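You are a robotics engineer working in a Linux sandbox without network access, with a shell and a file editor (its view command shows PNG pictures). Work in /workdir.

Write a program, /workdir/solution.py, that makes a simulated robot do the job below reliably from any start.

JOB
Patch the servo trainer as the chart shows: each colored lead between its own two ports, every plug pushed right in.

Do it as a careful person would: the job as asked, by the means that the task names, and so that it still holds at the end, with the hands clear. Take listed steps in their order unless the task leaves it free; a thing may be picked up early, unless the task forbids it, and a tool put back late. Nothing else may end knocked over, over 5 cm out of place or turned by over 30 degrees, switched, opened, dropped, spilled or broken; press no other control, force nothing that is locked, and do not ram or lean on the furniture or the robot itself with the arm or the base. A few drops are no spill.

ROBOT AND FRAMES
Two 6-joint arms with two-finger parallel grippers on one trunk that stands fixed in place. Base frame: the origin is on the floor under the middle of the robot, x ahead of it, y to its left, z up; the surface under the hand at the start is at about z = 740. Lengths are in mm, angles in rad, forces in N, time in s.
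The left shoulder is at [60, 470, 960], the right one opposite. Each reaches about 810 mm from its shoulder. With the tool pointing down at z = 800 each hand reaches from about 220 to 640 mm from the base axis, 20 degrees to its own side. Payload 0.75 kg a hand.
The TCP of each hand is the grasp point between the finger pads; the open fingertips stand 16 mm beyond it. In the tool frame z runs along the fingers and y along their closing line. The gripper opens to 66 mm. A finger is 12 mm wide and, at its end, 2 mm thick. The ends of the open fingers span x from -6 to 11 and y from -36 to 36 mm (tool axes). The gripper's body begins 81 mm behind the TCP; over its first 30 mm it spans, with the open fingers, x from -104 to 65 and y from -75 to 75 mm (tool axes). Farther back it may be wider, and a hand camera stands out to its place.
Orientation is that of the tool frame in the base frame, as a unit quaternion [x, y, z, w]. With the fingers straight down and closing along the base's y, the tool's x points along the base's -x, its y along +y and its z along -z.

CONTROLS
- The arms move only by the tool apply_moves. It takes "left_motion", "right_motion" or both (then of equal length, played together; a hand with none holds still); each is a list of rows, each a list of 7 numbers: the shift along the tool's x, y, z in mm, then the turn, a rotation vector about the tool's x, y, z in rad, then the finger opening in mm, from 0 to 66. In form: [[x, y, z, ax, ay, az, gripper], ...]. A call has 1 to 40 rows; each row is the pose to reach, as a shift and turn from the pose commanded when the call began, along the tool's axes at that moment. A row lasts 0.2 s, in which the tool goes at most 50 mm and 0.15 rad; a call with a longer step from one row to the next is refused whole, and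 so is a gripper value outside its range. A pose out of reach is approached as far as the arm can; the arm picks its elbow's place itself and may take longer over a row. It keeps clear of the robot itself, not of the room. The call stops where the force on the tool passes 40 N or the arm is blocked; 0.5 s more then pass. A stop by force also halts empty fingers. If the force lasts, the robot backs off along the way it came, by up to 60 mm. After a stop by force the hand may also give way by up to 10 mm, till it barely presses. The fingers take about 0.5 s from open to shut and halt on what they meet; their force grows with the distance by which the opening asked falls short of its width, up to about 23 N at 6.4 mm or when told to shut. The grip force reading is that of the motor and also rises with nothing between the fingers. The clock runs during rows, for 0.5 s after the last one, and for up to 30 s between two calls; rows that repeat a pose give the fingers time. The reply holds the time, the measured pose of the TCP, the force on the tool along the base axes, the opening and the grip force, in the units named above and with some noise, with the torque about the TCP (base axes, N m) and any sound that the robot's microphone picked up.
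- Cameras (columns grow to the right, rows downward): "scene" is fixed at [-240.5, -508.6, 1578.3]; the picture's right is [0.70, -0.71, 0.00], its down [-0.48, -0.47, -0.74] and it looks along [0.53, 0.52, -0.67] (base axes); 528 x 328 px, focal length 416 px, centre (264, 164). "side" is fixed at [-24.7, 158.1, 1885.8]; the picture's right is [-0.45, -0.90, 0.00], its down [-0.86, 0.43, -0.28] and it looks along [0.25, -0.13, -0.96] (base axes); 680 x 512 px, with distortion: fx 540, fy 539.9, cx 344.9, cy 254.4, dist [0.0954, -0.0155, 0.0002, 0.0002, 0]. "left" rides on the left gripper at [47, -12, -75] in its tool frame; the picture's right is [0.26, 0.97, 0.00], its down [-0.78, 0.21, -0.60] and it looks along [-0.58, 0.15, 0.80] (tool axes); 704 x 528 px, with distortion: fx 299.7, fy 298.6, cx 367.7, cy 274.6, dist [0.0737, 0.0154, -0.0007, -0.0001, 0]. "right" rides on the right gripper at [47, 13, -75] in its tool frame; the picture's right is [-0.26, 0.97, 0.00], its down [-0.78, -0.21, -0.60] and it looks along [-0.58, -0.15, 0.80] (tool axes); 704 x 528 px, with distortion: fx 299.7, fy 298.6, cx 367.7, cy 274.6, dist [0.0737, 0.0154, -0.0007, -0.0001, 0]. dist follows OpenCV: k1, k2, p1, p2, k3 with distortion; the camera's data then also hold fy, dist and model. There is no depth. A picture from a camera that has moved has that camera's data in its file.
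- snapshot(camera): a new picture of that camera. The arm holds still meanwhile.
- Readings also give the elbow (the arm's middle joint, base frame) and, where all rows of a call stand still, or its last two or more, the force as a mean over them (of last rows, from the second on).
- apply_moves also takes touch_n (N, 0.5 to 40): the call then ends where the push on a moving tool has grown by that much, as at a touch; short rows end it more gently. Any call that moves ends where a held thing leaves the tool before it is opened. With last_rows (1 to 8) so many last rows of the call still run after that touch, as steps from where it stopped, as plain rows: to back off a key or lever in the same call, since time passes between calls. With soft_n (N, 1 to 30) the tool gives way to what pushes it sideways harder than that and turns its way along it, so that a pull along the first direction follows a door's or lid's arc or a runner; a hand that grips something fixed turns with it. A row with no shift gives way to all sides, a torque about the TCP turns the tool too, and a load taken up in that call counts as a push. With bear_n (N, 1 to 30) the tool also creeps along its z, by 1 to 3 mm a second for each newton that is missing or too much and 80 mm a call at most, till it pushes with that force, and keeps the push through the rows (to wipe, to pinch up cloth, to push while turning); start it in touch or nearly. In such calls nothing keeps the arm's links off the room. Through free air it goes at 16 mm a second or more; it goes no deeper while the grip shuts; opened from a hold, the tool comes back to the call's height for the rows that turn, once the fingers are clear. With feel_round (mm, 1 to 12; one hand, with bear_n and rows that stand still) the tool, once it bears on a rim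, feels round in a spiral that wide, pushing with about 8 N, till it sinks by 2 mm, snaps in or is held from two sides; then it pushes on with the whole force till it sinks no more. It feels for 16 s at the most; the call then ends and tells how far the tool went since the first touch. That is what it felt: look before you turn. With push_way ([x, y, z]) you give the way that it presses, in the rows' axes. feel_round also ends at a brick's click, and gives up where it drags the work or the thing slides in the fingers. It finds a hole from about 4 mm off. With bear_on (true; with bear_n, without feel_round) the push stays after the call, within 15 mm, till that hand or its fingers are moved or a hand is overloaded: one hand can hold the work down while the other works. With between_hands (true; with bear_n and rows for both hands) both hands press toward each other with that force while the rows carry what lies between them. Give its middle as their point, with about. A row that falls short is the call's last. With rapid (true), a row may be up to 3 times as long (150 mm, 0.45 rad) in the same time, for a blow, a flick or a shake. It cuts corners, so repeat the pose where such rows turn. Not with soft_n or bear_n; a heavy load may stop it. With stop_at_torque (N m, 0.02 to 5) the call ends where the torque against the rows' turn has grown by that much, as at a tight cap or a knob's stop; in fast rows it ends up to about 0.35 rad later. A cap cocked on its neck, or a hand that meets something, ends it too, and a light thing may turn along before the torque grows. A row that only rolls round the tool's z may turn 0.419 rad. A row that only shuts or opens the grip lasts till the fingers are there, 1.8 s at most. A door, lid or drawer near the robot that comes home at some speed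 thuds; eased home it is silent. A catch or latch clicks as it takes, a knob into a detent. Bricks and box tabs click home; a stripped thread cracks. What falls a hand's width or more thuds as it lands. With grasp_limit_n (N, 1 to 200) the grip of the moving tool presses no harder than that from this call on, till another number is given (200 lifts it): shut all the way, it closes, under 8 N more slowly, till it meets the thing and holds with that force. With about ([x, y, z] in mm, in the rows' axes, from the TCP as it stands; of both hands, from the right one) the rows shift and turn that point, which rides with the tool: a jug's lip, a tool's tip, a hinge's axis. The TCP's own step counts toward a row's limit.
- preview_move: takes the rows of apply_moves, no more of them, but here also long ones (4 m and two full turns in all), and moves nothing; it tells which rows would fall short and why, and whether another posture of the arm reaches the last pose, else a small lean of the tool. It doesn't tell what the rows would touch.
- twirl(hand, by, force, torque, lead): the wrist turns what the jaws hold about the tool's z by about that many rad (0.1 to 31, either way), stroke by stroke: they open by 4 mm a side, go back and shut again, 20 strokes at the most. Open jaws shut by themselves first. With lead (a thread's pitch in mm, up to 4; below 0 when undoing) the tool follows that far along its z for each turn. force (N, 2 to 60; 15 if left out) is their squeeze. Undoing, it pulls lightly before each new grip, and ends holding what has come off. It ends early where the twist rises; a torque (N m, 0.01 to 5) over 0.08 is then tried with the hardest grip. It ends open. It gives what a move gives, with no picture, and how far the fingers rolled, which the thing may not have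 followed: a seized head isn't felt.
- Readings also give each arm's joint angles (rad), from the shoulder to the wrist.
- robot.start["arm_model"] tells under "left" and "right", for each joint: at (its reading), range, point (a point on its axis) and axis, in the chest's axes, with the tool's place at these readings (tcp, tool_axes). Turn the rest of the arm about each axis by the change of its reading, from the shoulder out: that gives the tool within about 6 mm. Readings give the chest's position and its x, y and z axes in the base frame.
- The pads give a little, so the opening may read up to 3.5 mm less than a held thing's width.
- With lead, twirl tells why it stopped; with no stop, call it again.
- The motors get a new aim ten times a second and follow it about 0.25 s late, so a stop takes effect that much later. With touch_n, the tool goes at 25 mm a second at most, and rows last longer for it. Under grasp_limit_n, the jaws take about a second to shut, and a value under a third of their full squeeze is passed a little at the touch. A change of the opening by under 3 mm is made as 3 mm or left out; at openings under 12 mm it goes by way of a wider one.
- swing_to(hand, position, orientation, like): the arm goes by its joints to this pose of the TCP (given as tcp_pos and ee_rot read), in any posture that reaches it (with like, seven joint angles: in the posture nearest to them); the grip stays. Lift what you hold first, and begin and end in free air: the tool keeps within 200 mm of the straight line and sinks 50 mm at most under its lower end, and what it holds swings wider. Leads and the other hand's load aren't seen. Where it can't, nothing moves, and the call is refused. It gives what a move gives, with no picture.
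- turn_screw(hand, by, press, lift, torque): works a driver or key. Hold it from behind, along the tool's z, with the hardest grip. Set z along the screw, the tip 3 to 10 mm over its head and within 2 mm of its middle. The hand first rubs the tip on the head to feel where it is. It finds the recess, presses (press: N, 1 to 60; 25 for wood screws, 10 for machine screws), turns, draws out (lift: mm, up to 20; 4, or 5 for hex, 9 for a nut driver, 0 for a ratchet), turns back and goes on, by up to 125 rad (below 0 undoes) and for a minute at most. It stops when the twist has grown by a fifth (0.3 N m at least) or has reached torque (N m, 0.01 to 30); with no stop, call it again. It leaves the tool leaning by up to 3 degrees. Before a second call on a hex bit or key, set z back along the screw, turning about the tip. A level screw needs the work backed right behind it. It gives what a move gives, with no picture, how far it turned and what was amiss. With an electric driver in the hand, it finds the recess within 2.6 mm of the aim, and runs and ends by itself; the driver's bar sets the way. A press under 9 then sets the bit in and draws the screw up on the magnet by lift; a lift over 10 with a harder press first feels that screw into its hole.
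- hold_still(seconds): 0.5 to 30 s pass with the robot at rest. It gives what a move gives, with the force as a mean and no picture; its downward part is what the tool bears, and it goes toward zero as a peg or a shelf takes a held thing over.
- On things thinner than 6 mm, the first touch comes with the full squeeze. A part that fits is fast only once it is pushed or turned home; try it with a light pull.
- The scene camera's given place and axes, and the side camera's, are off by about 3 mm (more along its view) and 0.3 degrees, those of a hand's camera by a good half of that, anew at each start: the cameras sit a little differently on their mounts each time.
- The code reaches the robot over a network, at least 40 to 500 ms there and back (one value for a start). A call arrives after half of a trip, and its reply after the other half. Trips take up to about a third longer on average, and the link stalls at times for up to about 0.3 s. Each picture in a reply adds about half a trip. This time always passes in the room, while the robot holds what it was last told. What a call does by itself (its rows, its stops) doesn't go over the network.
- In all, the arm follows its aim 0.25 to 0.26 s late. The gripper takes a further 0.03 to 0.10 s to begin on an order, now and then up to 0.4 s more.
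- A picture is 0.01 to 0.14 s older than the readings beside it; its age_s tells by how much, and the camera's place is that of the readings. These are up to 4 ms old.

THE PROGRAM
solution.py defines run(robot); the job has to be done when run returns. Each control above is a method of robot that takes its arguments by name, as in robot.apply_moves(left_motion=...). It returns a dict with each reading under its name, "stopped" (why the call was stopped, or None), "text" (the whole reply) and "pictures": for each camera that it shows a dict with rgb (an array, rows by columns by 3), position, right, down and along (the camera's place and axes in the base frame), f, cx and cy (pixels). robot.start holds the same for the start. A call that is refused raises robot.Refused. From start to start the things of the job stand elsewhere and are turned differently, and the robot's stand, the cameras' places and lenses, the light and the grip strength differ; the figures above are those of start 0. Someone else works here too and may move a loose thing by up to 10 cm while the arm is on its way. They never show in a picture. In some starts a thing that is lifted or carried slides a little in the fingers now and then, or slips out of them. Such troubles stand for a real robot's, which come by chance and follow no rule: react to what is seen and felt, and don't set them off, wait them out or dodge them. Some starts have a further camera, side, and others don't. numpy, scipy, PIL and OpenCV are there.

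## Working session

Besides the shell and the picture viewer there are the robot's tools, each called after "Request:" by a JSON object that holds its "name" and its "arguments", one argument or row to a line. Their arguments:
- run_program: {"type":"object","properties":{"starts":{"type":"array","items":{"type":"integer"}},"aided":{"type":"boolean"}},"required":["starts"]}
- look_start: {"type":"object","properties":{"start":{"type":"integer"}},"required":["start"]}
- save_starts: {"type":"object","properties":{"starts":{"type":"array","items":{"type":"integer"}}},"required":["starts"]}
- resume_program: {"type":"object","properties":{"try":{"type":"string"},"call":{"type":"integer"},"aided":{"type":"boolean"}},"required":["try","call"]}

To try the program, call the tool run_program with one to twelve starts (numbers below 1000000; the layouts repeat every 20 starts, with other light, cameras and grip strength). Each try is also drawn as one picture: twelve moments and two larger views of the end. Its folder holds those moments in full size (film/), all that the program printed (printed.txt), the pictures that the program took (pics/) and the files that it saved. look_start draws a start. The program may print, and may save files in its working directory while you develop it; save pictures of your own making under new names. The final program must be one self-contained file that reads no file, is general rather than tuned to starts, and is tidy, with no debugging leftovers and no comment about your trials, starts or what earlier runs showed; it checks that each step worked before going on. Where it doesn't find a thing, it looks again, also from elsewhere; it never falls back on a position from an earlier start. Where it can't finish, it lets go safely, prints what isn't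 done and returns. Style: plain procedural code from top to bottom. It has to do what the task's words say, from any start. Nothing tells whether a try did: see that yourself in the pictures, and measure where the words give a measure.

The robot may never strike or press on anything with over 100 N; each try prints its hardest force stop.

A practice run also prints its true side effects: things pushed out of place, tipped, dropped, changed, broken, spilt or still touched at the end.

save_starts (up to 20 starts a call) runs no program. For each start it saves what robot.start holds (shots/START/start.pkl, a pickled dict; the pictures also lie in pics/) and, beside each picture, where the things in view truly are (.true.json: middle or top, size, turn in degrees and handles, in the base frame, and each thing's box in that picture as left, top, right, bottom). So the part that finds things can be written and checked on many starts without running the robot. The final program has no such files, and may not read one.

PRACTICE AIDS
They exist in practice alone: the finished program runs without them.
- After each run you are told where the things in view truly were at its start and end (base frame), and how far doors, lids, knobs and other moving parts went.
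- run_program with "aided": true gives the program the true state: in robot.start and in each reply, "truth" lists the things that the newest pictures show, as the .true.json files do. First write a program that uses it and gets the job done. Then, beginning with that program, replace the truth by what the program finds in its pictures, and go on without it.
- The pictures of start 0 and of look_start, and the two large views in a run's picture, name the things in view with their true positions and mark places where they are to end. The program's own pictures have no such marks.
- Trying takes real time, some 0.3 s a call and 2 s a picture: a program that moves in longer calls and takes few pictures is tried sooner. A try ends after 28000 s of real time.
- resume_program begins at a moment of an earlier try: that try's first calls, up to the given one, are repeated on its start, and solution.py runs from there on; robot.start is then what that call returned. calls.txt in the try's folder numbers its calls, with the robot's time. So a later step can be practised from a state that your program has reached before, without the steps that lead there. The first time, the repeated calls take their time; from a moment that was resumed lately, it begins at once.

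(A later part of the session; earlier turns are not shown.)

Request:
{"name": "run_program", "arguments": {
  "starts": [101,103,104,108,110,111,113,114,116,117,118,119]
}}

```text
start 101: the program crashed; ended at 916 s after 546 calls; force stops 0; side effects: patch black b is still touched; picture: runs/023_start101/film.png
truly, at the start (base frame, mm): red lead middle [250.0, 327.0, 743.0]; red plug middle [252.0, 480.0, 747.0], turned 170.0 degrees; red plug middle [247.0, 174.0, 747.0], turned 9.0 degrees; yellow lead middle [336.0, -216.0, 743.0]; yellow plug middle [313.0, -65.0, 747.0], turned 180.0 degrees; yellow plug middle [362.0, -367.0, 747.0], turned 179.0 degrees; blue lead middle [271.0, -220.0, 743.0]; blue plug middle [254.0, -68.0, 747.0], turned 179.0 degrees; blue plug middle [296.0, -371.0, 747.0], turned 16.0 degrees; black lead middle [402.0, 388.0, 743.0]; black plug middle [344.0, 529.0, 747.0], turned 29.0 degrees; black plug middle [453.0, 243.0, 747.0], turned -167.0 degrees; green lead middle [415.0, 0.0, 743.0]; green plug middle [378.0, 260.0, 747.0], turned -180.0 degrees; green plug middle [450.0, -257.0, 747.0], turned 169.0 degrees; orange lead middle [466.0, 74.0, 743.0]
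truly, at the end (base frame, mm): red lead middle [424.0, 328.0, 778.0]; red plug middle [513.0, 357.0, 787.0], turned 91.0 degrees; red plug middle [513.0, 287.0, 787.0], turned -91.0 degrees; yellow lead middle [336.0, -216.0, 743.0]; yellow plug middle [313.0, -64.0, 747.0], turned -179.0 degrees; yellow plug middle [362.0, -367.0, 747.0], turned 179.0 degrees; blue lead middle [424.0, 2.0, 779.0]; blue plug middle [513.0, 37.0, 787.0], turned 89.0 degrees; blue plug middle [513.0, -33.0, 787.0], turned 89.0 degrees; black lead middle [330.0, -68.0, 773.0]; black plug middle [318.0, 75.0, 747.0], turned -8.0 degrees; black plug middle [423.0, -148.0, 811.0], turned 80.0 degrees; green lead middle [392.0, -39.0, 760.0]; green plug middle [513.0, 82.0, 787.0], turned 71.0 degrees; green plug middle [513.0, -192.0, 787.0], turned 164.0 degrees; orange lead middle [406.0, 26.0, 772.0]
Traceback (most recent call last):
  File "solution.py", line 1983, in run
    try: _run(robot)
         ~~~~^^^^^^^
  File "solution.py", line 1922, in run
    patch()
    ~~~~~^^
  File "solution.py", line 1897, in patch
    place = do_job(job)
  File "solution.py", line 1848, in do_job
    elif job["direct"] and not job["aside"] and plug_in(job):
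                                                ~~~~~~~^^^^^
  File "solution.py", line 1703, in plug_in
    way = not swung and check_grip(look(hand), color) and way_in(hand, S[hand]["held"], port)
                        ~~~~~~~~~~^^^^^^^^^^^^^^^^^^^
  File "solution.py", line 1961, in check_grip
    ok=_check_grip(view,color,*a);hand=view['hand'];P=true_pose(hand,view['q'])@S[hand]['held'];c=carry(P,[10,0,0])
  File "solution.py", line 1589, in check_grip
    if cord_score(view, color, hand_pose(view["hand"]) @ arm["held"]) < -0.5:
       ~~~~~~~~~~^^^^^^^^^^^^^^^^^^^^^^^^^^^^^^^^^^^^^^^^^^^^^^^^^^^^
  File "solution.py", line 863, in cord_score
    body = np.median(band(view["signals"][color], np.arange(-14, 15, 2.0), 4)[0])
                          ~~~~~~~~~~~~~~~^^^^^^^
KeyError: 'black'

start 103: the program crashed; ended at 882 s after 567 calls; force stops 0; side effects: patch black b is still touched; picture: runs/023_start103/film.png
truly, at the start (base frame, mm): red lead middle [257.0, 199.0, 743.0]; red plug middle [262.0, 352.0, 747.0], turned 169.0 degrees; red plug middle [251.0, 46.0, 747.0], turned 7.0 degrees; yellow lead middle [311.0, -271.0, 743.0]; yellow plug middle [314.0, -118.0, 747.0], turned 169.0 degrees; yellow plug middle [309.0, -424.0, 747.0], turned 169.0 degrees; blue lead middle [249.0, -258.0, 743.0]; blue plug middle [256.0, -105.0, 747.0], turned 170.0 degrees; blue plug middle [249.0, -411.0, 747.0], turned 7.0 degrees; black lead middle [340.0, 252.0, 743.0]; black plug middle [343.0, 404.0, 747.0], turned 5.0 degrees; black plug middle [327.0, 99.0, 747.0], turned 169.0 degrees; green lead middle [477.0, 15.0, 743.0]; green plug middle [492.0, 278.0, 747.0], turned 167.0 degrees; green plug middle [465.0, -247.0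, 747.0], turned 168.0 degrees; orange lead middle [413.0, -38.0, 743.0]
truly, at the end (base frame, mm): red lead middle [424.0, 229.0, 778.0]; red plug middle [513.0, 258.0, 787.0], turned 88.0 degrees; red plug middle [513.0, 188.0, 787.0], turned -92.0 degrees; yellow lead middle [311.0, -271.0, 743.0]; yellow plug middle [314.0, -118.0, 747.0], turned 168.0 degrees; yellow plug middle [309.0, -424.0, 747.0], turned 169.0 degrees; blue lead middle [424.0, -97.0, 779.0]; blue plug middle [513.0, -62.0, 787.0], turned -150.0 degrees; blue plug middle [513.0, -133.0, 787.0], turned -88.0 degrees; black lead middle [356.0, -197.0, 779.0]; black plug middle [333.0, -59.0, 748.0], turned -175.0 degrees; black plug middle [417.0, -249.0, 816.0], turned 68.0 degrees; green lead middle [387.0, -152.0, 761.0]; green plug middle [513.0, -18.0, 787.0], turned -90.0 degrees; green plug middle [513.0, -292.0, 787.0], turned 98.0 degrees; orange lead middle [378.0, -99.0, 760.0]
Traceback (most recent call last):
  File "solution.py", line 1983, in run
    try: _run(robot)
         ~~~~^^^^^^^
  File "solution.py", line 1922, in run
    patch()
    ~~~~~^^
  File "solution.py", line 1897, in patch
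    place = do_job(job)
  File "solution.py", line 1848, in do_job
    elif job["direct"] and not job["aside"] and plug_in(job):
                                                ~~~~~~~^^^^^
  File "solution.py", line 1703, in plug_in
    way = not swung and check_grip(look(hand), color) and way_in(hand, S[hand]["held"], port)
                        ~~~~~~~~~~^^^^^^^^^^^^^^^^^^^
  File "solution.py", line 1961, in check_grip
    ok=_check_grip(view,color,*a);hand=view['hand'];P=true_pose(hand,view['q'])@S[hand]['held'];c=carry(P,[10,0,0])
  File "solution.py", line 1589, in check_grip
    if cord_score(view, color, hand_pose(view["hand"]) @ arm["held"]) < -0.5:
       ~~~~~~~~~~^^^^^^^^^^^^^^^^^^^^^^^^^^^^^^^^^^^^^^^^^^^^^^^^^^^^
  File "solution.py", line 863, in cord_score
    body = np.median(band(view["signals"][color], np.arange(-14, 15, 2.0), 4)[0])
                          ~~~~~~~~~~~~~~~^^^^^^^
KeyError: 'black'

start 104: the program crashed; ended at 948 s after 595 calls; force stops 0; side effects: patch black b is still touched; picture: runs/023_start104/film.png
truly, at the start (base frame, mm): red lead middle [263.0, 266.0, 743.0]; red plug middle [253.0, 419.0, 747.0], turned 175.0 degrees; red plug middle [271.0, 113.0, 747.0], turned 13.0 degrees; yellow lead middle [355.0, -157.0, 743.0]; yellow plug middle [389.0, -8.0, 747.0], turned 158.0 degrees; yellow plug middle [323.0, -307.0, 747.0], turned 157.0 degrees; blue lead middle [292.0, -105.0, 743.0]; blue plug middle [315.0, 47.0, 747.0], turned 164.0 degrees; blue plug middle [277.0, -257.0, 747.0], turned 1.0 degrees; black lead middle [379.0, 296.0, 743.0]; black plug middle [369.0, 449.0, 747.0], turned 10.0 degrees; black plug middle [380.0, 143.0, 747.0], turned 174.0 degrees; green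 lead middle [459.0, -82.0, 743.0]; green plug middle [473.0, 181.0, 747.0], turned 167.0 degrees; green plug middle [446.0, -345.0, 747.0], turned 168.0 degrees; orange lead middle [490.0, 68.0, 743.0]
truly, at the end (base frame, mm): red lead middle [263.0, 266.0, 743.0]; red plug middle [253.0, 419.0, 747.0], turned 175.0 degrees; red plug middle [271.0, 113.0, 747.0], turned 13.0 degrees; yellow lead middle [351.0, -157.0, 743.0]; yellow plug middle [385.0, -8.0, 747.0], turned -12.0 degrees; yellow plug middle [323.0, -307.0, 747.0], turned 160.0 degrees; blue lead middle [467.0, -26.0, 772.0]; blue plug middle [513.0, 38.0, 787.0], turned 89.0 degrees; blue plug middle [513.0, -33.0, 787.0], turned -90.0 degrees; black lead middle [333.0, 3.0, 768.0]; black plug middle [319.0, 148.0, 747.0], turned -2.0 degrees; black plug middle [426.0, -74.0, 811.0], turned 109.0 degrees; green lead middle [401.0, -75.0, 759.0]; green plug middle [513.0, 83.0, 787.0], turned -89.0 degrees; green plug middle [513.0, -192.0, 787.0], turned 104.0 degrees; orange lead middle [455.0, 39.0, 743.0]
Traceback (most recent call last):
  File "solution.py", line 1983, in run
    try: _run(robot)
         ~~~~^^^^^^^
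  File "solution.py", line 1922, in run
    patch()
    ~~~~~^^
  File "solution.py", line 1897, in patch
    place = do_job(job)
  File "solution.py", line 1848, in do_job
    elif job["direct"] and not job["aside"] and plug_in(job):
                                                ~~~~~~~^^^^^
  File "solution.py", line 1703, in plug_in
    way = not swung and check_grip(look(hand), color) and way_in(hand, S[hand]["held"], port)
                        ~~~~~~~~~~^^^^^^^^^^^^^^^^^^^
  File "solution.py", line 1961, in check_grip
    ok=_check_grip(view,color,*a);hand=view['hand'];P=true_pose(hand,view['q'])@S[hand]['held'];c=carry(P,[10,0,0])
  File "solution.py", line 1589, in check_grip
    if cord_score(view, color, hand_pose(view["hand"]) @ arm["held"]) < -0.5:
       ~~~~~~~~~~^^^^^^^^^^^^^^^^^^^^^^^^^^^^^^^^^^^^^^^^^^^^^^^^^^^^
  File "solution.py", line 863, in cord_score
    body = np.median(band(view["signals"][color], np.arange(-14, 15, 2.0), 4)[0])
                          ~~~~~~~~~~~~~~~^^^^^^^
KeyError: 'black'

start 108: the program crashed; ended at 1039 s after 692 calls; force stops 1, the hardest at 40 N; side effects: patch black b is still touched; picture: runs/023_start108/film.png
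truly, at the start (base frame, mm): red lead middle [272.0, 281.0, 743.0]; red plug middle [269.0, 434.0, 747.0], turned 172.0 degrees; red plug middle [274.0, 128.0, 747.0], turned 11.0 degrees; yellow lead middle [423.0, -255.0, 743.0]; yellow plug middle [473.0, -111.0, 747.0], turned 145.0 degrees; yellow plug middle [379.0, -402.0, 747.0], turned -8.0 degrees; blue lead middle [285.0, -247.0, 743.0]; blue plug middle [294.0, -94.0, 747.0], turned 170.0 degrees; blue plug middle [284.0, -400.0, 747.0], turned 7.0 degrees; black lead middle [425.0, 373.0, 743.0]; black plug middle [393.0, 523.0, 747.0], turned 28.0 degrees; black plug middle [447.0, 222.0, 747.0], turned 151.0 degrees; green lead middle [414.0, 54.0, 744.0]; green plug middle [365.0, 312.0, 747.0], turned 180.0 degrees; green plug middle [463.0, -204.0, 747.0], turned -66.0 degrees; orange lead middle [377.0, 69.0, 742.0]
truly, at the end (base frame, mm): red lead middle [423.0, 327.0, 779.0]; red plug middle [513.0, 357.0, 787.0], turned -89.0 degrees; red plug middle [513.0, 287.0, 787.0], turned -90.0 degrees; yellow lead middle [418.0, 47.0, 764.0]; yellow plug middle [431.0, -92.0, 748.0], turned 27.0 degrees; yellow plug middle [513.0, 127.0, 787.0], turned 91.0 degrees; blue lead middle [424.0, 2.0, 778.0]; blue plug middle [513.0, 38.0, 787.0], turned 90.0 degrees; blue plug middle [513.0, -32.0, 787.0], turned -92.0 degrees; black lead middle [369.0, -96.0, 775.0]; black plug middle [360.0, 41.0, 751.0], turned 168.0 degrees; black plug middle [422.0, -149.0, 810.0], turned 77.0 degrees; green lead middle [388.0, -57.0, 760.0]; green plug middle [513.0, 82.0, 787.0], turned -78.0 degrees; green plug middle [513.0, -192.0, 787.0], turned 88.0 degrees; orange lead middle [374.0, 25.0, 750.0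]
Traceback (most recent call last):
  File "solution.py", line 1983, in run
    try: _run(robot)
         ~~~~^^^^^^^
  File "solution.py", line 1922, in run
    patch()
    ~~~~~^^
  File "solution.py", line 1897, in patch
    place = do_job(job)
  File "solution.py", line 1848, in do_job
    elif job["direct"] and not job["aside"] and plug_in(job):
                                                ~~~~~~~^^^^^
  File "solution.py", line 1703, in plug_in
    way = not swung and check_grip(look(hand), color) and way_in(hand, S[hand]["held"], port)
                        ~~~~~~~~~~^^^^^^^^^^^^^^^^^^^
  File "solution.py", line 1961, in check_grip
    ok=_check_grip(view,color,*a);hand=view['hand'];P=true_pose(hand,view['q'])@S[hand]['held'];c=carry(P,[10,0,0])
  File "solution.py", line 1589, in check_grip
    if cord_score(view, color, hand_pose(view["hand"]) @ arm["held"]) < -0.5:
       ~~~~~~~~~~^^^^^^^^^^^^^^^^^^^^^^^^^^^^^^^^^^^^^^^^^^^^^^^^^^^^
  File "solution.py", line 863, in cord_score
    body = np.median(band(view["signals"][color], np.arange(-14, 15, 2.0), 4)[0])
                          ~~~~~~~~~~~~~~~^^^^^^^
KeyError: 'black'

start 110: the program crashed; ended at 473 s after 284 calls; force stops 0; side effects: patch black b is still touched; picture: runs/023_start110/film.png
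truly, at the start (base frame, mm): red lead middle [251.0, 237.0, 743.0]; red plug middle [252.0, 390.0, 747.0], turned 171.0 degrees; red plug middle [248.0, 84.0, 747.0], turned 9.0 degrees; yellow lead middle [316.0, -181.0, 743.0]; yellow plug middle [327.0, -29.0, 747.0], turned 167.0 degrees; yellow plug middle [308.0, -334.0, 747.0], turned 166.0 degrees; blue lead middle [335.0, -294.0, 743.0]; blue plug middle [338.0, -140.0, 747.0], turned 172.0 degrees; blue plug middle [340.0, -446.0, 747.0], turned 9.0 degrees; black lead middle [331.0, 243.0, 743.0]; black plug middle [332.0, 396.0, 747.0], turned 6.0 degrees; black plug middle [321.0, 91.0, 747.0], turned 170.0 degrees; green lead middle [459.0, 117.0, 743.0]; green plug middle [478.0, 380.0, 747.0], turned 7.0 degrees; green plug middle [439.0, -145.0, 747.0], turned 166.0 degrees; orange lead middle [489.0, 116.0, 743.0]
truly, at the end (base frame, mm): red lead middle [251.0, 237.0, 743.0]; red plug middle [252.0, 390.0, 747.0], turned 171.0 degrees; red plug middle [248.0, 84.0, 747.0], turned 9.0 degrees; yellow lead middle [313.0, -181.0, 743.0]; yellow plug middle [328.0, -30.0, 747.0], turned 160.0 degrees; yellow plug middle [308.0, -334.0, 747.0], turned 166.0 degrees; blue lead middle [396.0, -78.0, 757.0]; blue plug middle [513.0, -12.0, 787.0], turned 87.0 degrees; blue plug middle [330.0, -210.0, 747.0], turned 153.0 degrees; black lead middle [390.0, -157.0, 778.0]; black plug middle [382.0, -22.0, 747.0], turned -169.0 degrees; black plug middle [422.0, -197.0, 814.0], turned 91.0 degrees; green lead middle [459.0, 117.0, 743.0]; green plug middle [476.0, 379.0, 747.0], turned 9.0 degrees; green plug middle [439.0, -145.0, 747.0], turned 166.0 degrees; orange lead middle [433.0, -14.0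, 749.0]
Traceback (most recent call last):
  File "solution.py", line 1983, in run
    try: _run(robot)
         ~~~~^^^^^^^
  File "solution.py", line 1922, in run
    patch()
    ~~~~~^^
  File "solution.py", line 1897, in patch
    place = do_job(job)
  File "solution.py", line 1848, in do_job
    elif job["direct"] and not job["aside"] and plug_in(job):
                                                ~~~~~~~^^^^^
  File "solution.py", line 1703, in plug_in
    way = not swung and check_grip(look(hand), color) and way_in(hand, S[hand]["held"], port)
                        ~~~~~~~~~~^^^^^^^^^^^^^^^^^^^
  File "solution.py", line 1961, in check_grip
    ok=_check_grip(view,color,*a);hand=view['hand'];P=true_pose(hand,view['q'])@S[hand]['held'];c=carry(P,[10,0,0])
  File "solution.py", line 1589, in check_grip
    if cord_score(view, color, hand_pose(view["hand"]) @ arm["held"]) < -0.5:
       ~~~~~~~~~~^^^^^^^^^^^^^^^^^^^^^^^^^^^^^^^^^^^^^^^^^^^^^^^^^^^^
  File "solution.py", line 863, in cord_score
    body = np.median(band(view["signals"][color], np.arange(-14, 15, 2.0), 4)[0])
                          ~~~~~~~~~~~~~~~^^^^^^^
KeyError: 'black'

start 111: the program crashed; ended at 1064 s after 777 calls; force stops 0; side effects: patch black b is still touched; picture: runs/023_start111/film.png
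truly, at the start (base frame, mm): red lead middle [247.0, 196.0, 743.0]; red plug middle [247.0, 349.0, 747.0], turned 171.0 degrees; red plug middle [246.0, 43.0, 747.0], turned 9.0 degrees; yellow lead middle [343.0, -201.0, 743.0]; yellow plug middle [322.0, -49.0, 747.0], turned 179.0 degrees; yellow plug middle [366.0, -352.0, 747.0], turned 178.0 degrees; blue lead middle [276.0, -110.0, 743.0]; blue plug middle [291.0, 42.0, 747.0], turned 167.0 degrees; blue plug middle [269.0, -263.0, 747.0], turned 4.0 degrees; black lead middle [318.0, 327.0, 743.0]; black plug middle [297.0, 479.0, 747.0], turned 15.0 degrees; black plug middle [331.0, 175.0, 747.0], turned 178.0 degrees; green lead middle [459.0, 1.0, 743.0]; green plug middle [435.0, 263.0, 747.0], turned 176.0 degrees; green plug middle [484.0, -261.0, 747.0], turned 176.0 degrees; orange lead middle [401.0, -5.0, 743.0]
truly, at the end (base frame, mm): red lead middle [424.0, 328.0, 777.0]; red plug middle [513.0, 358.0, 787.0], turned 85.0 degrees; red plug middle [513.0, 287.0, 787.0], turned -109.0 degrees; yellow lead middle [423.0, 164.0, 778.0]; yellow plug middle [513.0, 197.0, 787.0], turned 27.0 degrees; yellow plug middle [513.0, 127.0, 787.0], turned -78.0 degrees; blue lead middle [462.0, 33.0, 785.0]; blue plug middle [513.0, 38.0, 787.0], turned 90.0 degrees; blue plug middle [513.0, -33.0, 787.0], turned -91.0 degrees; black lead middle [357.0, -68.0, 779.0]; black plug middle [330.0, 75.0, 748.0], turned 14.0 degrees; black plug middle [421.0, -148.0, 812.0], turned -82.0 degrees; green lead middle [388.0, -50.0, 761.0]; green plug middle [513.0, 82.0, 787.0], turned 5.0 degrees; green plug middle [513.0, -192.0, 787.0], turned -93.0 degrees; orange lead middle [377.0, -1.0, 755.0]
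Traceback (most recent call last):
  File "solution.py", line 1983, in run
    try: _run(robot)
         ~~~~^^^^^^^
  File "solution.py", line 1922, in run
    patch()
    ~~~~~^^
  File "solution.py", line 1897, in patch
    place = do_job(job)
  File "solution.py", line 1848, in do_job
    elif job["direct"] and not job["aside"] and plug_in(job):
                                                ~~~~~~~^^^^^
  File "solution.py", line 1703, in plug_in
    way = not swung and check_grip(look(hand), color) and way_in(hand, S[hand]["held"], port)
                        ~~~~~~~~~~^^^^^^^^^^^^^^^^^^^
  File "solution.py", line 1961, in check_grip
    ok=_check_grip(view,color,*a);hand=view['hand'];P=true_pose(hand,view['q'])@S[hand]['held'];c=carry(P,[10,0,0])
  File "solution.py", line 1589, in check_grip
    if cord_score(view, color, hand_pose(view["hand"]) @ arm["held"]) < -0.5:
       ~~~~~~~~~~^^^^^^^^^^^^^^^^^^^^^^^^^^^^^^^^^^^^^^^^^^^^^^^^^^^^
  File "solution.py", line 863, in cord_score
    body = np.median(band(view["signals"][color], np.arange(-14, 15, 2.0), 4)[0])
                          ~~~~~~~~~~~~~~~^^^^^^^
KeyError: 'black'

start 113: the program crashed; ended at 917 s after 611 calls; force stops 2, the hardest at 40 N; side effects: patch black b is still touched; picture: runs/023_start113/film.png
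truly, at the start (base frame, mm): red lead middle [249.0, 375.0, 743.0]; red plug middle [246.0, 528.0, 747.0], turned 172.0 degrees; red plug middle [251.0, 222.0, 747.0], turned 11.0 degrees; yellow lead middle [335.0, -162.0, 743.0]; yellow plug middle [313.0, -11.0, 747.0], turned 179.0 degrees; yellow plug middle [360.0, -313.0, 747.0], turned 179.0 degrees; blue lead middle [253.0, -140.0, 743.0]; blue plug middle [246.0, 13.0, 747.0], turned 175.0 degrees; blue plug middle [268.0, -292.0, 747.0], turned 12.0 degrees; black lead middle [350.0, 302.0, 743.0]; black plug middle [303.0, 447.0, 747.0], turned 24.0 degrees; black plug middle [388.0, 153.0, 747.0], turned -172.0 degrees; green lead middle [458.0, 89.0, 744.0]; green plug middle [463.0, 350.0, 747.0], turned 173.0 degrees; green plug middle [472.0, -172.0, 747.0], turned 10.0 degrees; orange lead middle [471.0, 54.0, 743.0]
truly, at the end (base frame, mm): red lead middle [423.0, 373.0, 779.0]; red plug middle [513.0, 408.0, 787.0], turned 90.0 degrees; red plug middle [513.0, 338.0, 787.0], turned -87.0 degrees; yellow lead middle [335.0, -162.0, 743.0]; yellow plug middle [313.0, -11.0, 747.0], turned 17.0 degrees; yellow plug middle [360.0, -313.0, 747.0], turned 180.0 degrees; blue lead middle [424.0, 50.0, 778.0]; blue plug middle [513.0, 88.0, 787.0], turned 82.0 degrees; blue plug middle [513.0, 17.0, 787.0], turned 93.0 degrees; black lead middle [374.0, -11.0, 782.0]; black plug middle [343.0, 128.0, 748.0], turned 23.0 degrees; black plug middle [421.0, -97.0, 813.0], turned -91.0 degrees; green lead middle [389.0, 2.0, 759.0]; green plug middle [513.0, 133.0, 787.0], turned -67.0 degrees; green plug middle [513.0, -142.0, 787.0], turned 156.0 degrees; orange lead middle [371.0, 56.0, 755.0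]
Traceback (most recent call last):
  File "solution.py", line 1983, in run
    try: _run(robot)
         ~~~~^^^^^^^
  File "solution.py", line 1922, in run
    patch()
    ~~~~~^^
  File "solution.py", line 1897, in patch
    place = do_job(job)
  File "solution.py", line 1848, in do_job
    elif job["direct"] and not job["aside"] and plug_in(job):
                                                ~~~~~~~^^^^^
  File "solution.py", line 1703, in plug_in
    way = not swung and check_grip(look(hand), color) and way_in(hand, S[hand]["held"], port)
                        ~~~~~~~~~~^^^^^^^^^^^^^^^^^^^
  File "solution.py", line 1961, in check_grip
    ok=_check_grip(view,color,*a);hand=view['hand'];P=true_pose(hand,view['q'])@S[hand]['held'];c=carry(P,[10,0,0])
  File "solution.py", line 1589, in check_grip
    if cord_score(view, color, hand_pose(view["hand"]) @ arm["held"]) < -0.5:
       ~~~~~~~~~~^^^^^^^^^^^^^^^^^^^^^^^^^^^^^^^^^^^^^^^^^^^^^^^^^^^^
  File "solution.py", line 863, in cord_score
    body = np.median(band(view["signals"][color], np.arange(-14, 15, 2.0), 4)[0])
                          ~~~~~~~~~~~~~~~^^^^^^^
KeyError: 'black'

start 114: the program crashed; ended at 1149 s after 784 calls; force stops 1, the hardest at 40 N; side effects: patch black b is still touched; picture: runs/023_start114/film.png
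truly, at the start (base frame, mm): red lead middle [224.0, 158.0, 743.0]; red plug middle [217.0, 311.0, 747.0], turned 174.0 degrees; red plug middle [230.0, 6.0, 747.0], turned 12.0 degrees; yellow lead middle [292.0, -334.0, 743.0]; yellow plug middle [284.0, -181.0, 747.0], turned 174.0 degrees; yellow plug middle [302.0, -487.0, 747.0], turned 173.0 degrees; blue lead middle [234.0, -285.0, 743.0]; blue plug middle [230.0, -132.0, 747.0], turned 175.0 degrees; blue plug middle [247.0, -437.0, 747.0], turned 12.0 degrees; black lead middle [285.0, 173.0, 743.0]; black plug middle [283.0, 326.0, 747.0], turned 7.0 degrees; black plug middle [277.0, 20.0, 747.0], turned 171.0 degrees; green lead middle [319.0, 17.0, 743.0]; green plug middle [322.0, 280.0, 747.0], turned 170.0 degrees; green plug middle [318.0, -246.0, 747.0], turned 170.0 degrees; orange lead middle [423.0, 2.0, 743.0]
truly, at the end (base frame, mm): red lead middle [374.0, 228.0, 779.0]; red plug middle [463.0, 258.0, 787.0], turned 161.0 degrees; red plug middle [463.0, 187.0, 787.0], turned 96.0 degrees; yellow lead middle [292.0, -334.0, 743.0]; yellow plug middle [284.0, -181.0, 747.0], turned 176.0 degrees; yellow plug middle [302.0, -487.0, 747.0], turned 173.0 degrees; blue lead middle [438.0, -111.0, 810.0]; blue plug middle [463.0, -132.0, 787.0], turned -91.0 degrees; blue plug middle [463.0, -62.0, 787.0], turned -91.0 degrees; black lead middle [270.0, -174.0, 776.0]; black plug middle [238.0, -34.0, 748.0], turned 0.0 degrees; black plug middle [373.0, -248.0, 814.0], turned -91.0 degrees; green lead middle [338.0, -149.0, 760.0]; green plug middle [463.0, -18.0, 787.0], turned -89.0 degrees; green plug middle [463.0, -292.0, 787.0], turned 89.0 degrees; orange lead middle [334.0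, -90.0, 755.0]
Traceback (most recent call last):
  File "solution.py", line 1983, in run
    try: _run(robot)
         ~~~~^^^^^^^
  File "solution.py", line 1922, in run
    patch()
    ~~~~~^^
  File "solution.py", line 1897, in patch
    place = do_job(job)
  File "solution.py", line 1848, in do_job
    elif job["direct"] and not job["aside"] and plug_in(job):
                                                ~~~~~~~^^^^^
  File "solution.py", line 1703, in plug_in
    way = not swung and check_grip(look(hand), color) and way_in(hand, S[hand]["held"], port)
                        ~~~~~~~~~~^^^^^^^^^^^^^^^^^^^
  File "solution.py", line 1961, in check_grip
    ok=_check_grip(view,color,*a);hand=view['hand'];P=true_pose(hand,view['q'])@S[hand]['held'];c=carry(P,[10,0,0])
  File "solution.py", line 1589, in check_grip
    if cord_score(view, color, hand_pose(view["hand"]) @ arm["held"]) < -0.5:
       ~~~~~~~~~~^^^^^^^^^^^^^^^^^^^^^^^^^^^^^^^^^^^^^^^^^^^^^^^^^^^^
  File "solution.py", line 863, in cord_score
    body = np.median(band(view["signals"][color], np.arange(-14, 15, 2.0), 4)[0])
                          ~~~~~~~~~~~~~~~^^^^^^^
KeyError: 'black'

start 116: the program crashed; ended at 1527 s after 1045 calls; force stops 1, the hardest at 40 N; side effects: patch black a is still touched; picture: runs/023_start116/film.png
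truly, at the start (base frame, mm): red lead middle [259.0, 275.0, 743.0]; red plug middle [255.0, 428.0, 747.0], turned 173.0 degrees; red plug middle [262.0, 122.0, 747.0], turned 11.0 degrees; yellow lead middle [313.0, -175.0, 743.0]; yellow plug middle [320.0, -23.0, 747.0], turned 168.0 degrees; yellow plug middle [308.0, -328.0, 747.0], turned 168.0 degrees; blue lead middle [257.0, -166.0, 743.0]; blue plug middle [272.0, -14.0, 747.0], turned 167.0 degrees; blue plug middle [251.0, -319.0, 747.0], turned 4.0 degrees; black lead middle [364.0, 280.0, 743.0]; black plug middle [334.0, 429.0, 747.0], turned 18.0 degrees; black plug middle [386.0, 128.0, 747.0], turned -178.0 degrees; green lead middle [498.0, -98.0, 743.0]; green plug middle [505.0, 165.0, 747.0], turned 169.0 degrees; green plug middle [492.0, -361.0, 747.0], turned 169.0 degrees; orange lead middle [370.0, -15.0, 743.0]
truly, at the end (base frame, mm): red lead middle [425.0, 271.0, 780.0]; red plug middle [513.0, 308.0, 787.0], turned 89.0 degrees; red plug middle [513.0, 238.0, 787.0], turned 93.0 degrees; yellow lead middle [423.0, 114.0, 778.0]; yellow plug middle [513.0, 148.0, 787.0], turned 79.0 degrees; yellow plug middle [513.0, 78.0, 787.0], turned -46.0 degrees; blue lead middle [424.0, -47.0, 778.0]; blue plug middle [513.0, -12.0, 787.0], turned 92.0 degrees; blue plug middle [513.0, -82.0, 787.0], turned -89.0 degrees; black lead middle [361.0, -114.0, 786.0]; black plug middle [421.0, -198.0, 817.0], turned 88.0 degrees; black plug middle [387.0, 24.0, 748.0], turned -26.0 degrees; green lead middle [391.0, -107.0, 757.0]; green plug middle [513.0, 33.0, 787.0], turned -89.0 degrees; green plug middle [513.0, -242.0, 787.0], turned 87.0 degrees; orange lead middle [383.0, -53.0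, 757.0]
Traceback (most recent call last):
  File "solution.py", line 1983, in run
    try: _run(robot)
         ~~~~^^^^^^^
  File "solution.py", line 1922, in run
    patch()
    ~~~~~^^
  File "solution.py", line 1897, in patch
    place = do_job(job)
  File "solution.py", line 1848, in do_job
    elif job["direct"] and not job["aside"] and plug_in(job):
                                                ~~~~~~~^^^^^
  File "solution.py", line 1703, in plug_in
    way = not swung and check_grip(look(hand), color) and way_in(hand, S[hand]["held"], port)
                        ~~~~~~~~~~^^^^^^^^^^^^^^^^^^^
  File "solution.py", line 1961, in check_grip
    ok=_check_grip(view,color,*a);hand=view['hand'];P=true_pose(hand,view['q'])@S[hand]['held'];c=carry(P,[10,0,0])
  File "solution.py", line 1589, in check_grip
    if cord_score(view, color, hand_pose(view["hand"]) @ arm["held"]) < -0.5:
       ~~~~~~~~~~^^^^^^^^^^^^^^^^^^^^^^^^^^^^^^^^^^^^^^^^^^^^^^^^^^^^
  File "solution.py", line 863, in cord_score
    body = np.median(band(view["signals"][color], np.arange(-14, 15, 2.0), 4)[0])
                          ~~~~~~~~~~~~~~~^^^^^^^
KeyError: 'black'

start 117: the program crashed; ended at 660 s after 401 calls; force stops 0; side effects: patch black a is still touched; picture: runs/023_start117/film.png
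truly, at the start (base frame, mm): red lead middle [283.0, 239.0, 743.0]; red plug middle [277.0, 392.0, 747.0], turned 173.0 degrees; red plug middle [288.0, 86.0, 747.0], turned 12.0 degrees; yellow lead middle [338.0, -294.0, 743.0]; yellow plug middle [318.0, -143.0, 747.0], turned 19.0 degrees; yellow plug middle [363.0, -446.0, 747.0], turned -179.0 degrees; blue lead middle [265.0, -256.0, 743.0]; blue plug middle [252.0, -104.0, 747.0], turned 178.0 degrees; blue plug middle [285.0, -408.0, 747.0], turned 15.0 degrees; black lead middle [373.0, 198.0, 745.0]; black plug middle [345.0, 348.0, 747.0], turned 8.0 degrees; black plug middle [438.0, 61.0, 751.0], turned -159.0 degrees; green lead middle [440.0, 18.0, 743.0]; green plug middle [448.0, 281.0, 747.0], turned 169.0 degrees; green plug middle [434.0, -245.0, 747.0], turned 169.0 degrees; orange lead middle [382.0, 20.0, 743.0]
truly, at the end (base frame, mm): red lead middle [401.0, 238.0, 760.0]; red plug middle [513.0, 307.0, 787.0], turned 85.0 degrees; red plug middle [350.0, 99.0, 747.0], turned 169.0 degrees; yellow lead middle [339.0, -295.0, 743.0]; yellow plug middle [317.0, -144.0, 747.0], turned -178.0 degrees; yellow plug middle [363.0, -447.0, 747.0], turned 20.0 degrees; blue lead middle [424.0, -49.0, 779.0]; blue plug middle [513.0, -13.0, 787.0], turned 91.0 degrees; blue plug middle [513.0, -82.0, 787.0], turned 41.0 degrees; black lead middle [364.0, -111.0, 776.0]; black plug middle [422.0, -199.0, 815.0], turned 90.0 degrees; black plug middle [408.0, 26.0, 748.0], turned 150.0 degrees; green lead middle [436.0, -43.0, 751.0]; green plug middle [450.0, 217.0, 747.0], turned 7.0 degrees; green plug middle [513.0, -242.0, 787.0], turned 109.0 degrees; orange lead middle [397.0, -24.0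, 756.0]
Traceback (most recent call last):
  File "solution.py", line 1983, in run
    try: _run(robot)
         ~~~~^^^^^^^
  File "solution.py", line 1922, in run
    patch()
    ~~~~~^^
  File "solution.py", line 1897, in patch
    place = do_job(job)
  File "solution.py", line 1848, in do_job
    elif job["direct"] and not job["aside"] and plug_in(job):
                                                ~~~~~~~^^^^^
  File "solution.py", line 1703, in plug_in
    way = not swung and check_grip(look(hand), color) and way_in(hand, S[hand]["held"], port)
                        ~~~~~~~~~~^^^^^^^^^^^^^^^^^^^
  File "solution.py", line 1961, in check_grip
    ok=_check_grip(view,color,*a);hand=view['hand'];P=true_pose(hand,view['q'])@S[hand]['held'];c=carry(P,[10,0,0])
  File "solution.py", line 1589, in check_grip
    if cord_score(view, color, hand_pose(view["hand"]) @ arm["held"]) < -0.5:
       ~~~~~~~~~~^^^^^^^^^^^^^^^^^^^^^^^^^^^^^^^^^^^^^^^^^^^^^^^^^^^^
  File "solution.py", line 863, in cord_score
    body = np.median(band(view["signals"][color], np.arange(-14, 15, 2.0), 4)[0])
                          ~~~~~~~~~~~~~~~^^^^^^^
KeyError: 'black'

start 118: the program crashed; ended at 969 s after 635 calls; force stops 0; side effects: patch black a is still touched; patch black a does not stay where it was left; picture: runs/023_start118/film.png
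truly, at the start (base frame, mm): red lead middle [267.0, 296.0, 743.0]; red plug middle [271.0, 449.0, 747.0], turned 169.0 degrees; red plug middle [261.0, 143.0, 747.0], turned 8.0 degrees; yellow lead middle [286.0, -105.0, 743.0]; yellow plug middle [263.0, 46.0, 747.0], turned 180.0 degrees; yellow plug middle [312.0, -256.0, 747.0], turned 179.0 degrees; blue lead middle [262.0, -200.0, 743.0]; blue plug middle [263.0, -47.0, 747.0], turned 173.0 degrees; blue plug middle [269.0, -353.0, 747.0], turned 10.0 degrees; black lead middle [328.0, 234.0, 743.0]; black plug middle [314.0, 386.0, 747.0], turned 12.0 degrees; black plug middle [333.0, 81.0, 747.0], turned 175.0 degrees; green lead middle [469.0, -76.0, 743.0]; green plug middle [473.0, 187.0, 747.0], turned 10.0 degrees; green plug middle [468.0, -339.0, 747.0], turned 170.0 degrees; orange lead middle [502.0, 115.0, 743.0]
truly, at the end (base frame, mm): red lead middle [424.0, 273.0, 778.0]; red plug middle [513.0, 308.0, 787.0], turned 87.0 degrees; red plug middle [513.0, 237.0, 787.0], turned 87.0 degrees; yellow lead middle [423.0, 115.0, 778.0]; yellow plug middle [513.0, 147.0, 787.0], turned 89.0 degrees; yellow plug middle [513.0, 77.0, 787.0], turned -84.0 degrees; blue lead middle [425.0, -47.0, 777.0]; blue plug middle [513.0, -12.0, 787.0], turned 90.0 degrees; blue plug middle [513.0, -83.0, 787.0], turned -93.0 degrees; black lead middle [304.0, -73.0, 781.0]; black plug middle [425.0, -129.0, 808.0], turned 92.0 degrees; black plug middle [322.0, -9.0, 748.0], turned 68.0 degrees; green lead middle [408.0, -103.0, 751.0]; green plug middle [513.0, 33.0, 787.0], turned -88.0 degrees; green plug middle [471.0, -335.0, 747.0], turned -168.0 degrees; orange lead middle [438.0, 50.0, 750.0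]
Traceback (most recent call last):
  File "solution.py", line 1983, in run
    try: _run(robot)
         ~~~~^^^^^^^
  File "solution.py", line 1922, in run
    patch()
    ~~~~~^^
  File "solution.py", line 1897, in patch
    place = do_job(job)
  File "solution.py", line 1848, in do_job
    elif job["direct"] and not job["aside"] and plug_in(job):
                                                ~~~~~~~^^^^^
  File "solution.py", line 1703, in plug_in
    way = not swung and check_grip(look(hand), color) and way_in(hand, S[hand]["held"], port)
                        ~~~~~~~~~~^^^^^^^^^^^^^^^^^^^
  File "solution.py", line 1961, in check_grip
    ok=_check_grip(view,color,*a);hand=view['hand'];P=true_pose(hand,view['q'])@S[hand]['held'];c=carry(P,[10,0,0])
  File "solution.py", line 1589, in check_grip
    if cord_score(view, color, hand_pose(view["hand"]) @ arm["held"]) < -0.5:
       ~~~~~~~~~~^^^^^^^^^^^^^^^^^^^^^^^^^^^^^^^^^^^^^^^^^^^^^^^^^^^^
  File "solution.py", line 863, in cord_score
    body = np.median(band(view["signals"][color], np.arange(-14, 15, 2.0), 4)[0])
                          ~~~~~~~~~~~~~~~^^^^^^^
KeyError: 'black'

start 119: the program crashed; ended at 1075 s after 777 calls; force stops 1, the hardest at 40 N; side effects: patch black b is still touched; picture: runs/023_start119/film.png
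truly, at the start (base frame, mm): red lead middle [258.0, 214.0, 743.0]; red plug middle [251.0, 367.0, 747.0], turned 173.0 degrees; red plug middle [263.0, 62.0, 747.0], turned 12.0 degrees; yellow lead middle [401.0, -289.0, 743.0]; yellow plug middle [443.0, -142.0, 747.0], turned 155.0 degrees; yellow plug middle [360.0, -437.0, 747.0], turned 154.0 degrees; blue lead middle [307.0, -201.0, 743.0]; blue plug middle [336.0, -51.0, 747.0], turned 162.0 degrees; blue plug middle [287.0, -353.0, 747.0], turned -1.0 degrees; black lead middle [308.0, 292.0, 743.0]; black plug middle [300.0, 444.0, 747.0], turned 10.0 degrees; black plug middle [307.0, 139.0, 747.0], turned 173.0 degrees; green lead middle [415.0, 51.0, 744.0]; green plug middle [489.0, 303.0, 747.0], turned 155.0 degrees; green plug middle [365.0, -206.0, 747.0], turned 158.0 degrees; orange lead middle [440.0, 125.0, 743.0]
truly, at the end (base frame, mm): red lead middle [424.0, 278.0, 779.0]; red plug middle [513.0, 308.0, 787.0], turned 93.0 degrees; red plug middle [513.0, 237.0, 787.0], turned -123.0 degrees; yellow lead middle [425.0, 120.0, 774.0]; yellow plug middle [513.0, 147.0, 787.0], turned 92.0 degrees; yellow plug middle [513.0, 77.0, 787.0], turned -10.0 degrees; blue lead middle [424.0, -47.0, 777.0]; blue plug middle [513.0, -12.0, 787.0], turned 88.0 degrees; blue plug middle [513.0, -83.0, 787.0], turned -92.0 degrees; black lead middle [355.0, -121.0, 780.0]; black plug middle [324.0, 20.0, 748.0], turned 17.0 degrees; black plug middle [421.0, -198.0, 812.0], turned -78.0 degrees; green lead middle [450.0, -48.0, 789.0]; green plug middle [513.0, 33.0, 787.0], turned -88.0 degrees; green plug middle [513.0, -242.0, 787.0], turned 102.0 degrees; orange lead middle [373.0, -50.0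, 755.0]
Traceback (most recent call last):
  File "solution.py", line 1983, in run
    try: _run(robot)
         ~~~~^^^^^^^
  File "solution.py", line 1922, in run
    patch()
    ~~~~~^^
  File "solution.py", line 1897, in patch
    place = do_job(job)
  File "solution.py", line 1848, in do_job
    elif job["direct"] and not job["aside"] and plug_in(job):
                                                ~~~~~~~^^^^^
  File "solution.py", line 1703, in plug_in
    way = not swung and check_grip(look(hand), color) and way_in(hand, S[hand]["held"], port)
                        ~~~~~~~~~~^^^^^^^^^^^^^^^^^^^
  File "solution.py", line 1961, in check_grip
    ok=_check_grip(view,color,*a);hand=view['hand'];P=true_pose(hand,view['q'])@S[hand]['held'];c=carry(P,[10,0,0])
  File "solution.py", line 1589, in check_grip
    if cord_score(view, color, hand_pose(view["hand"]) @ arm["held"]) < -0.5:
       ~~~~~~~~~~^^^^^^^^^^^^^^^^^^^^^^^^^^^^^^^^^^^^^^^^^^^^^^^^^^^^
  File "solution.py", line 863, in cord_score
    body = np.median(band(view["signals"][color], np.arange(-14, 15, 2.0), 4)[0])
                          ~~~~~~~~~~~~~~~^^^^^^^
KeyError: 'black'
```

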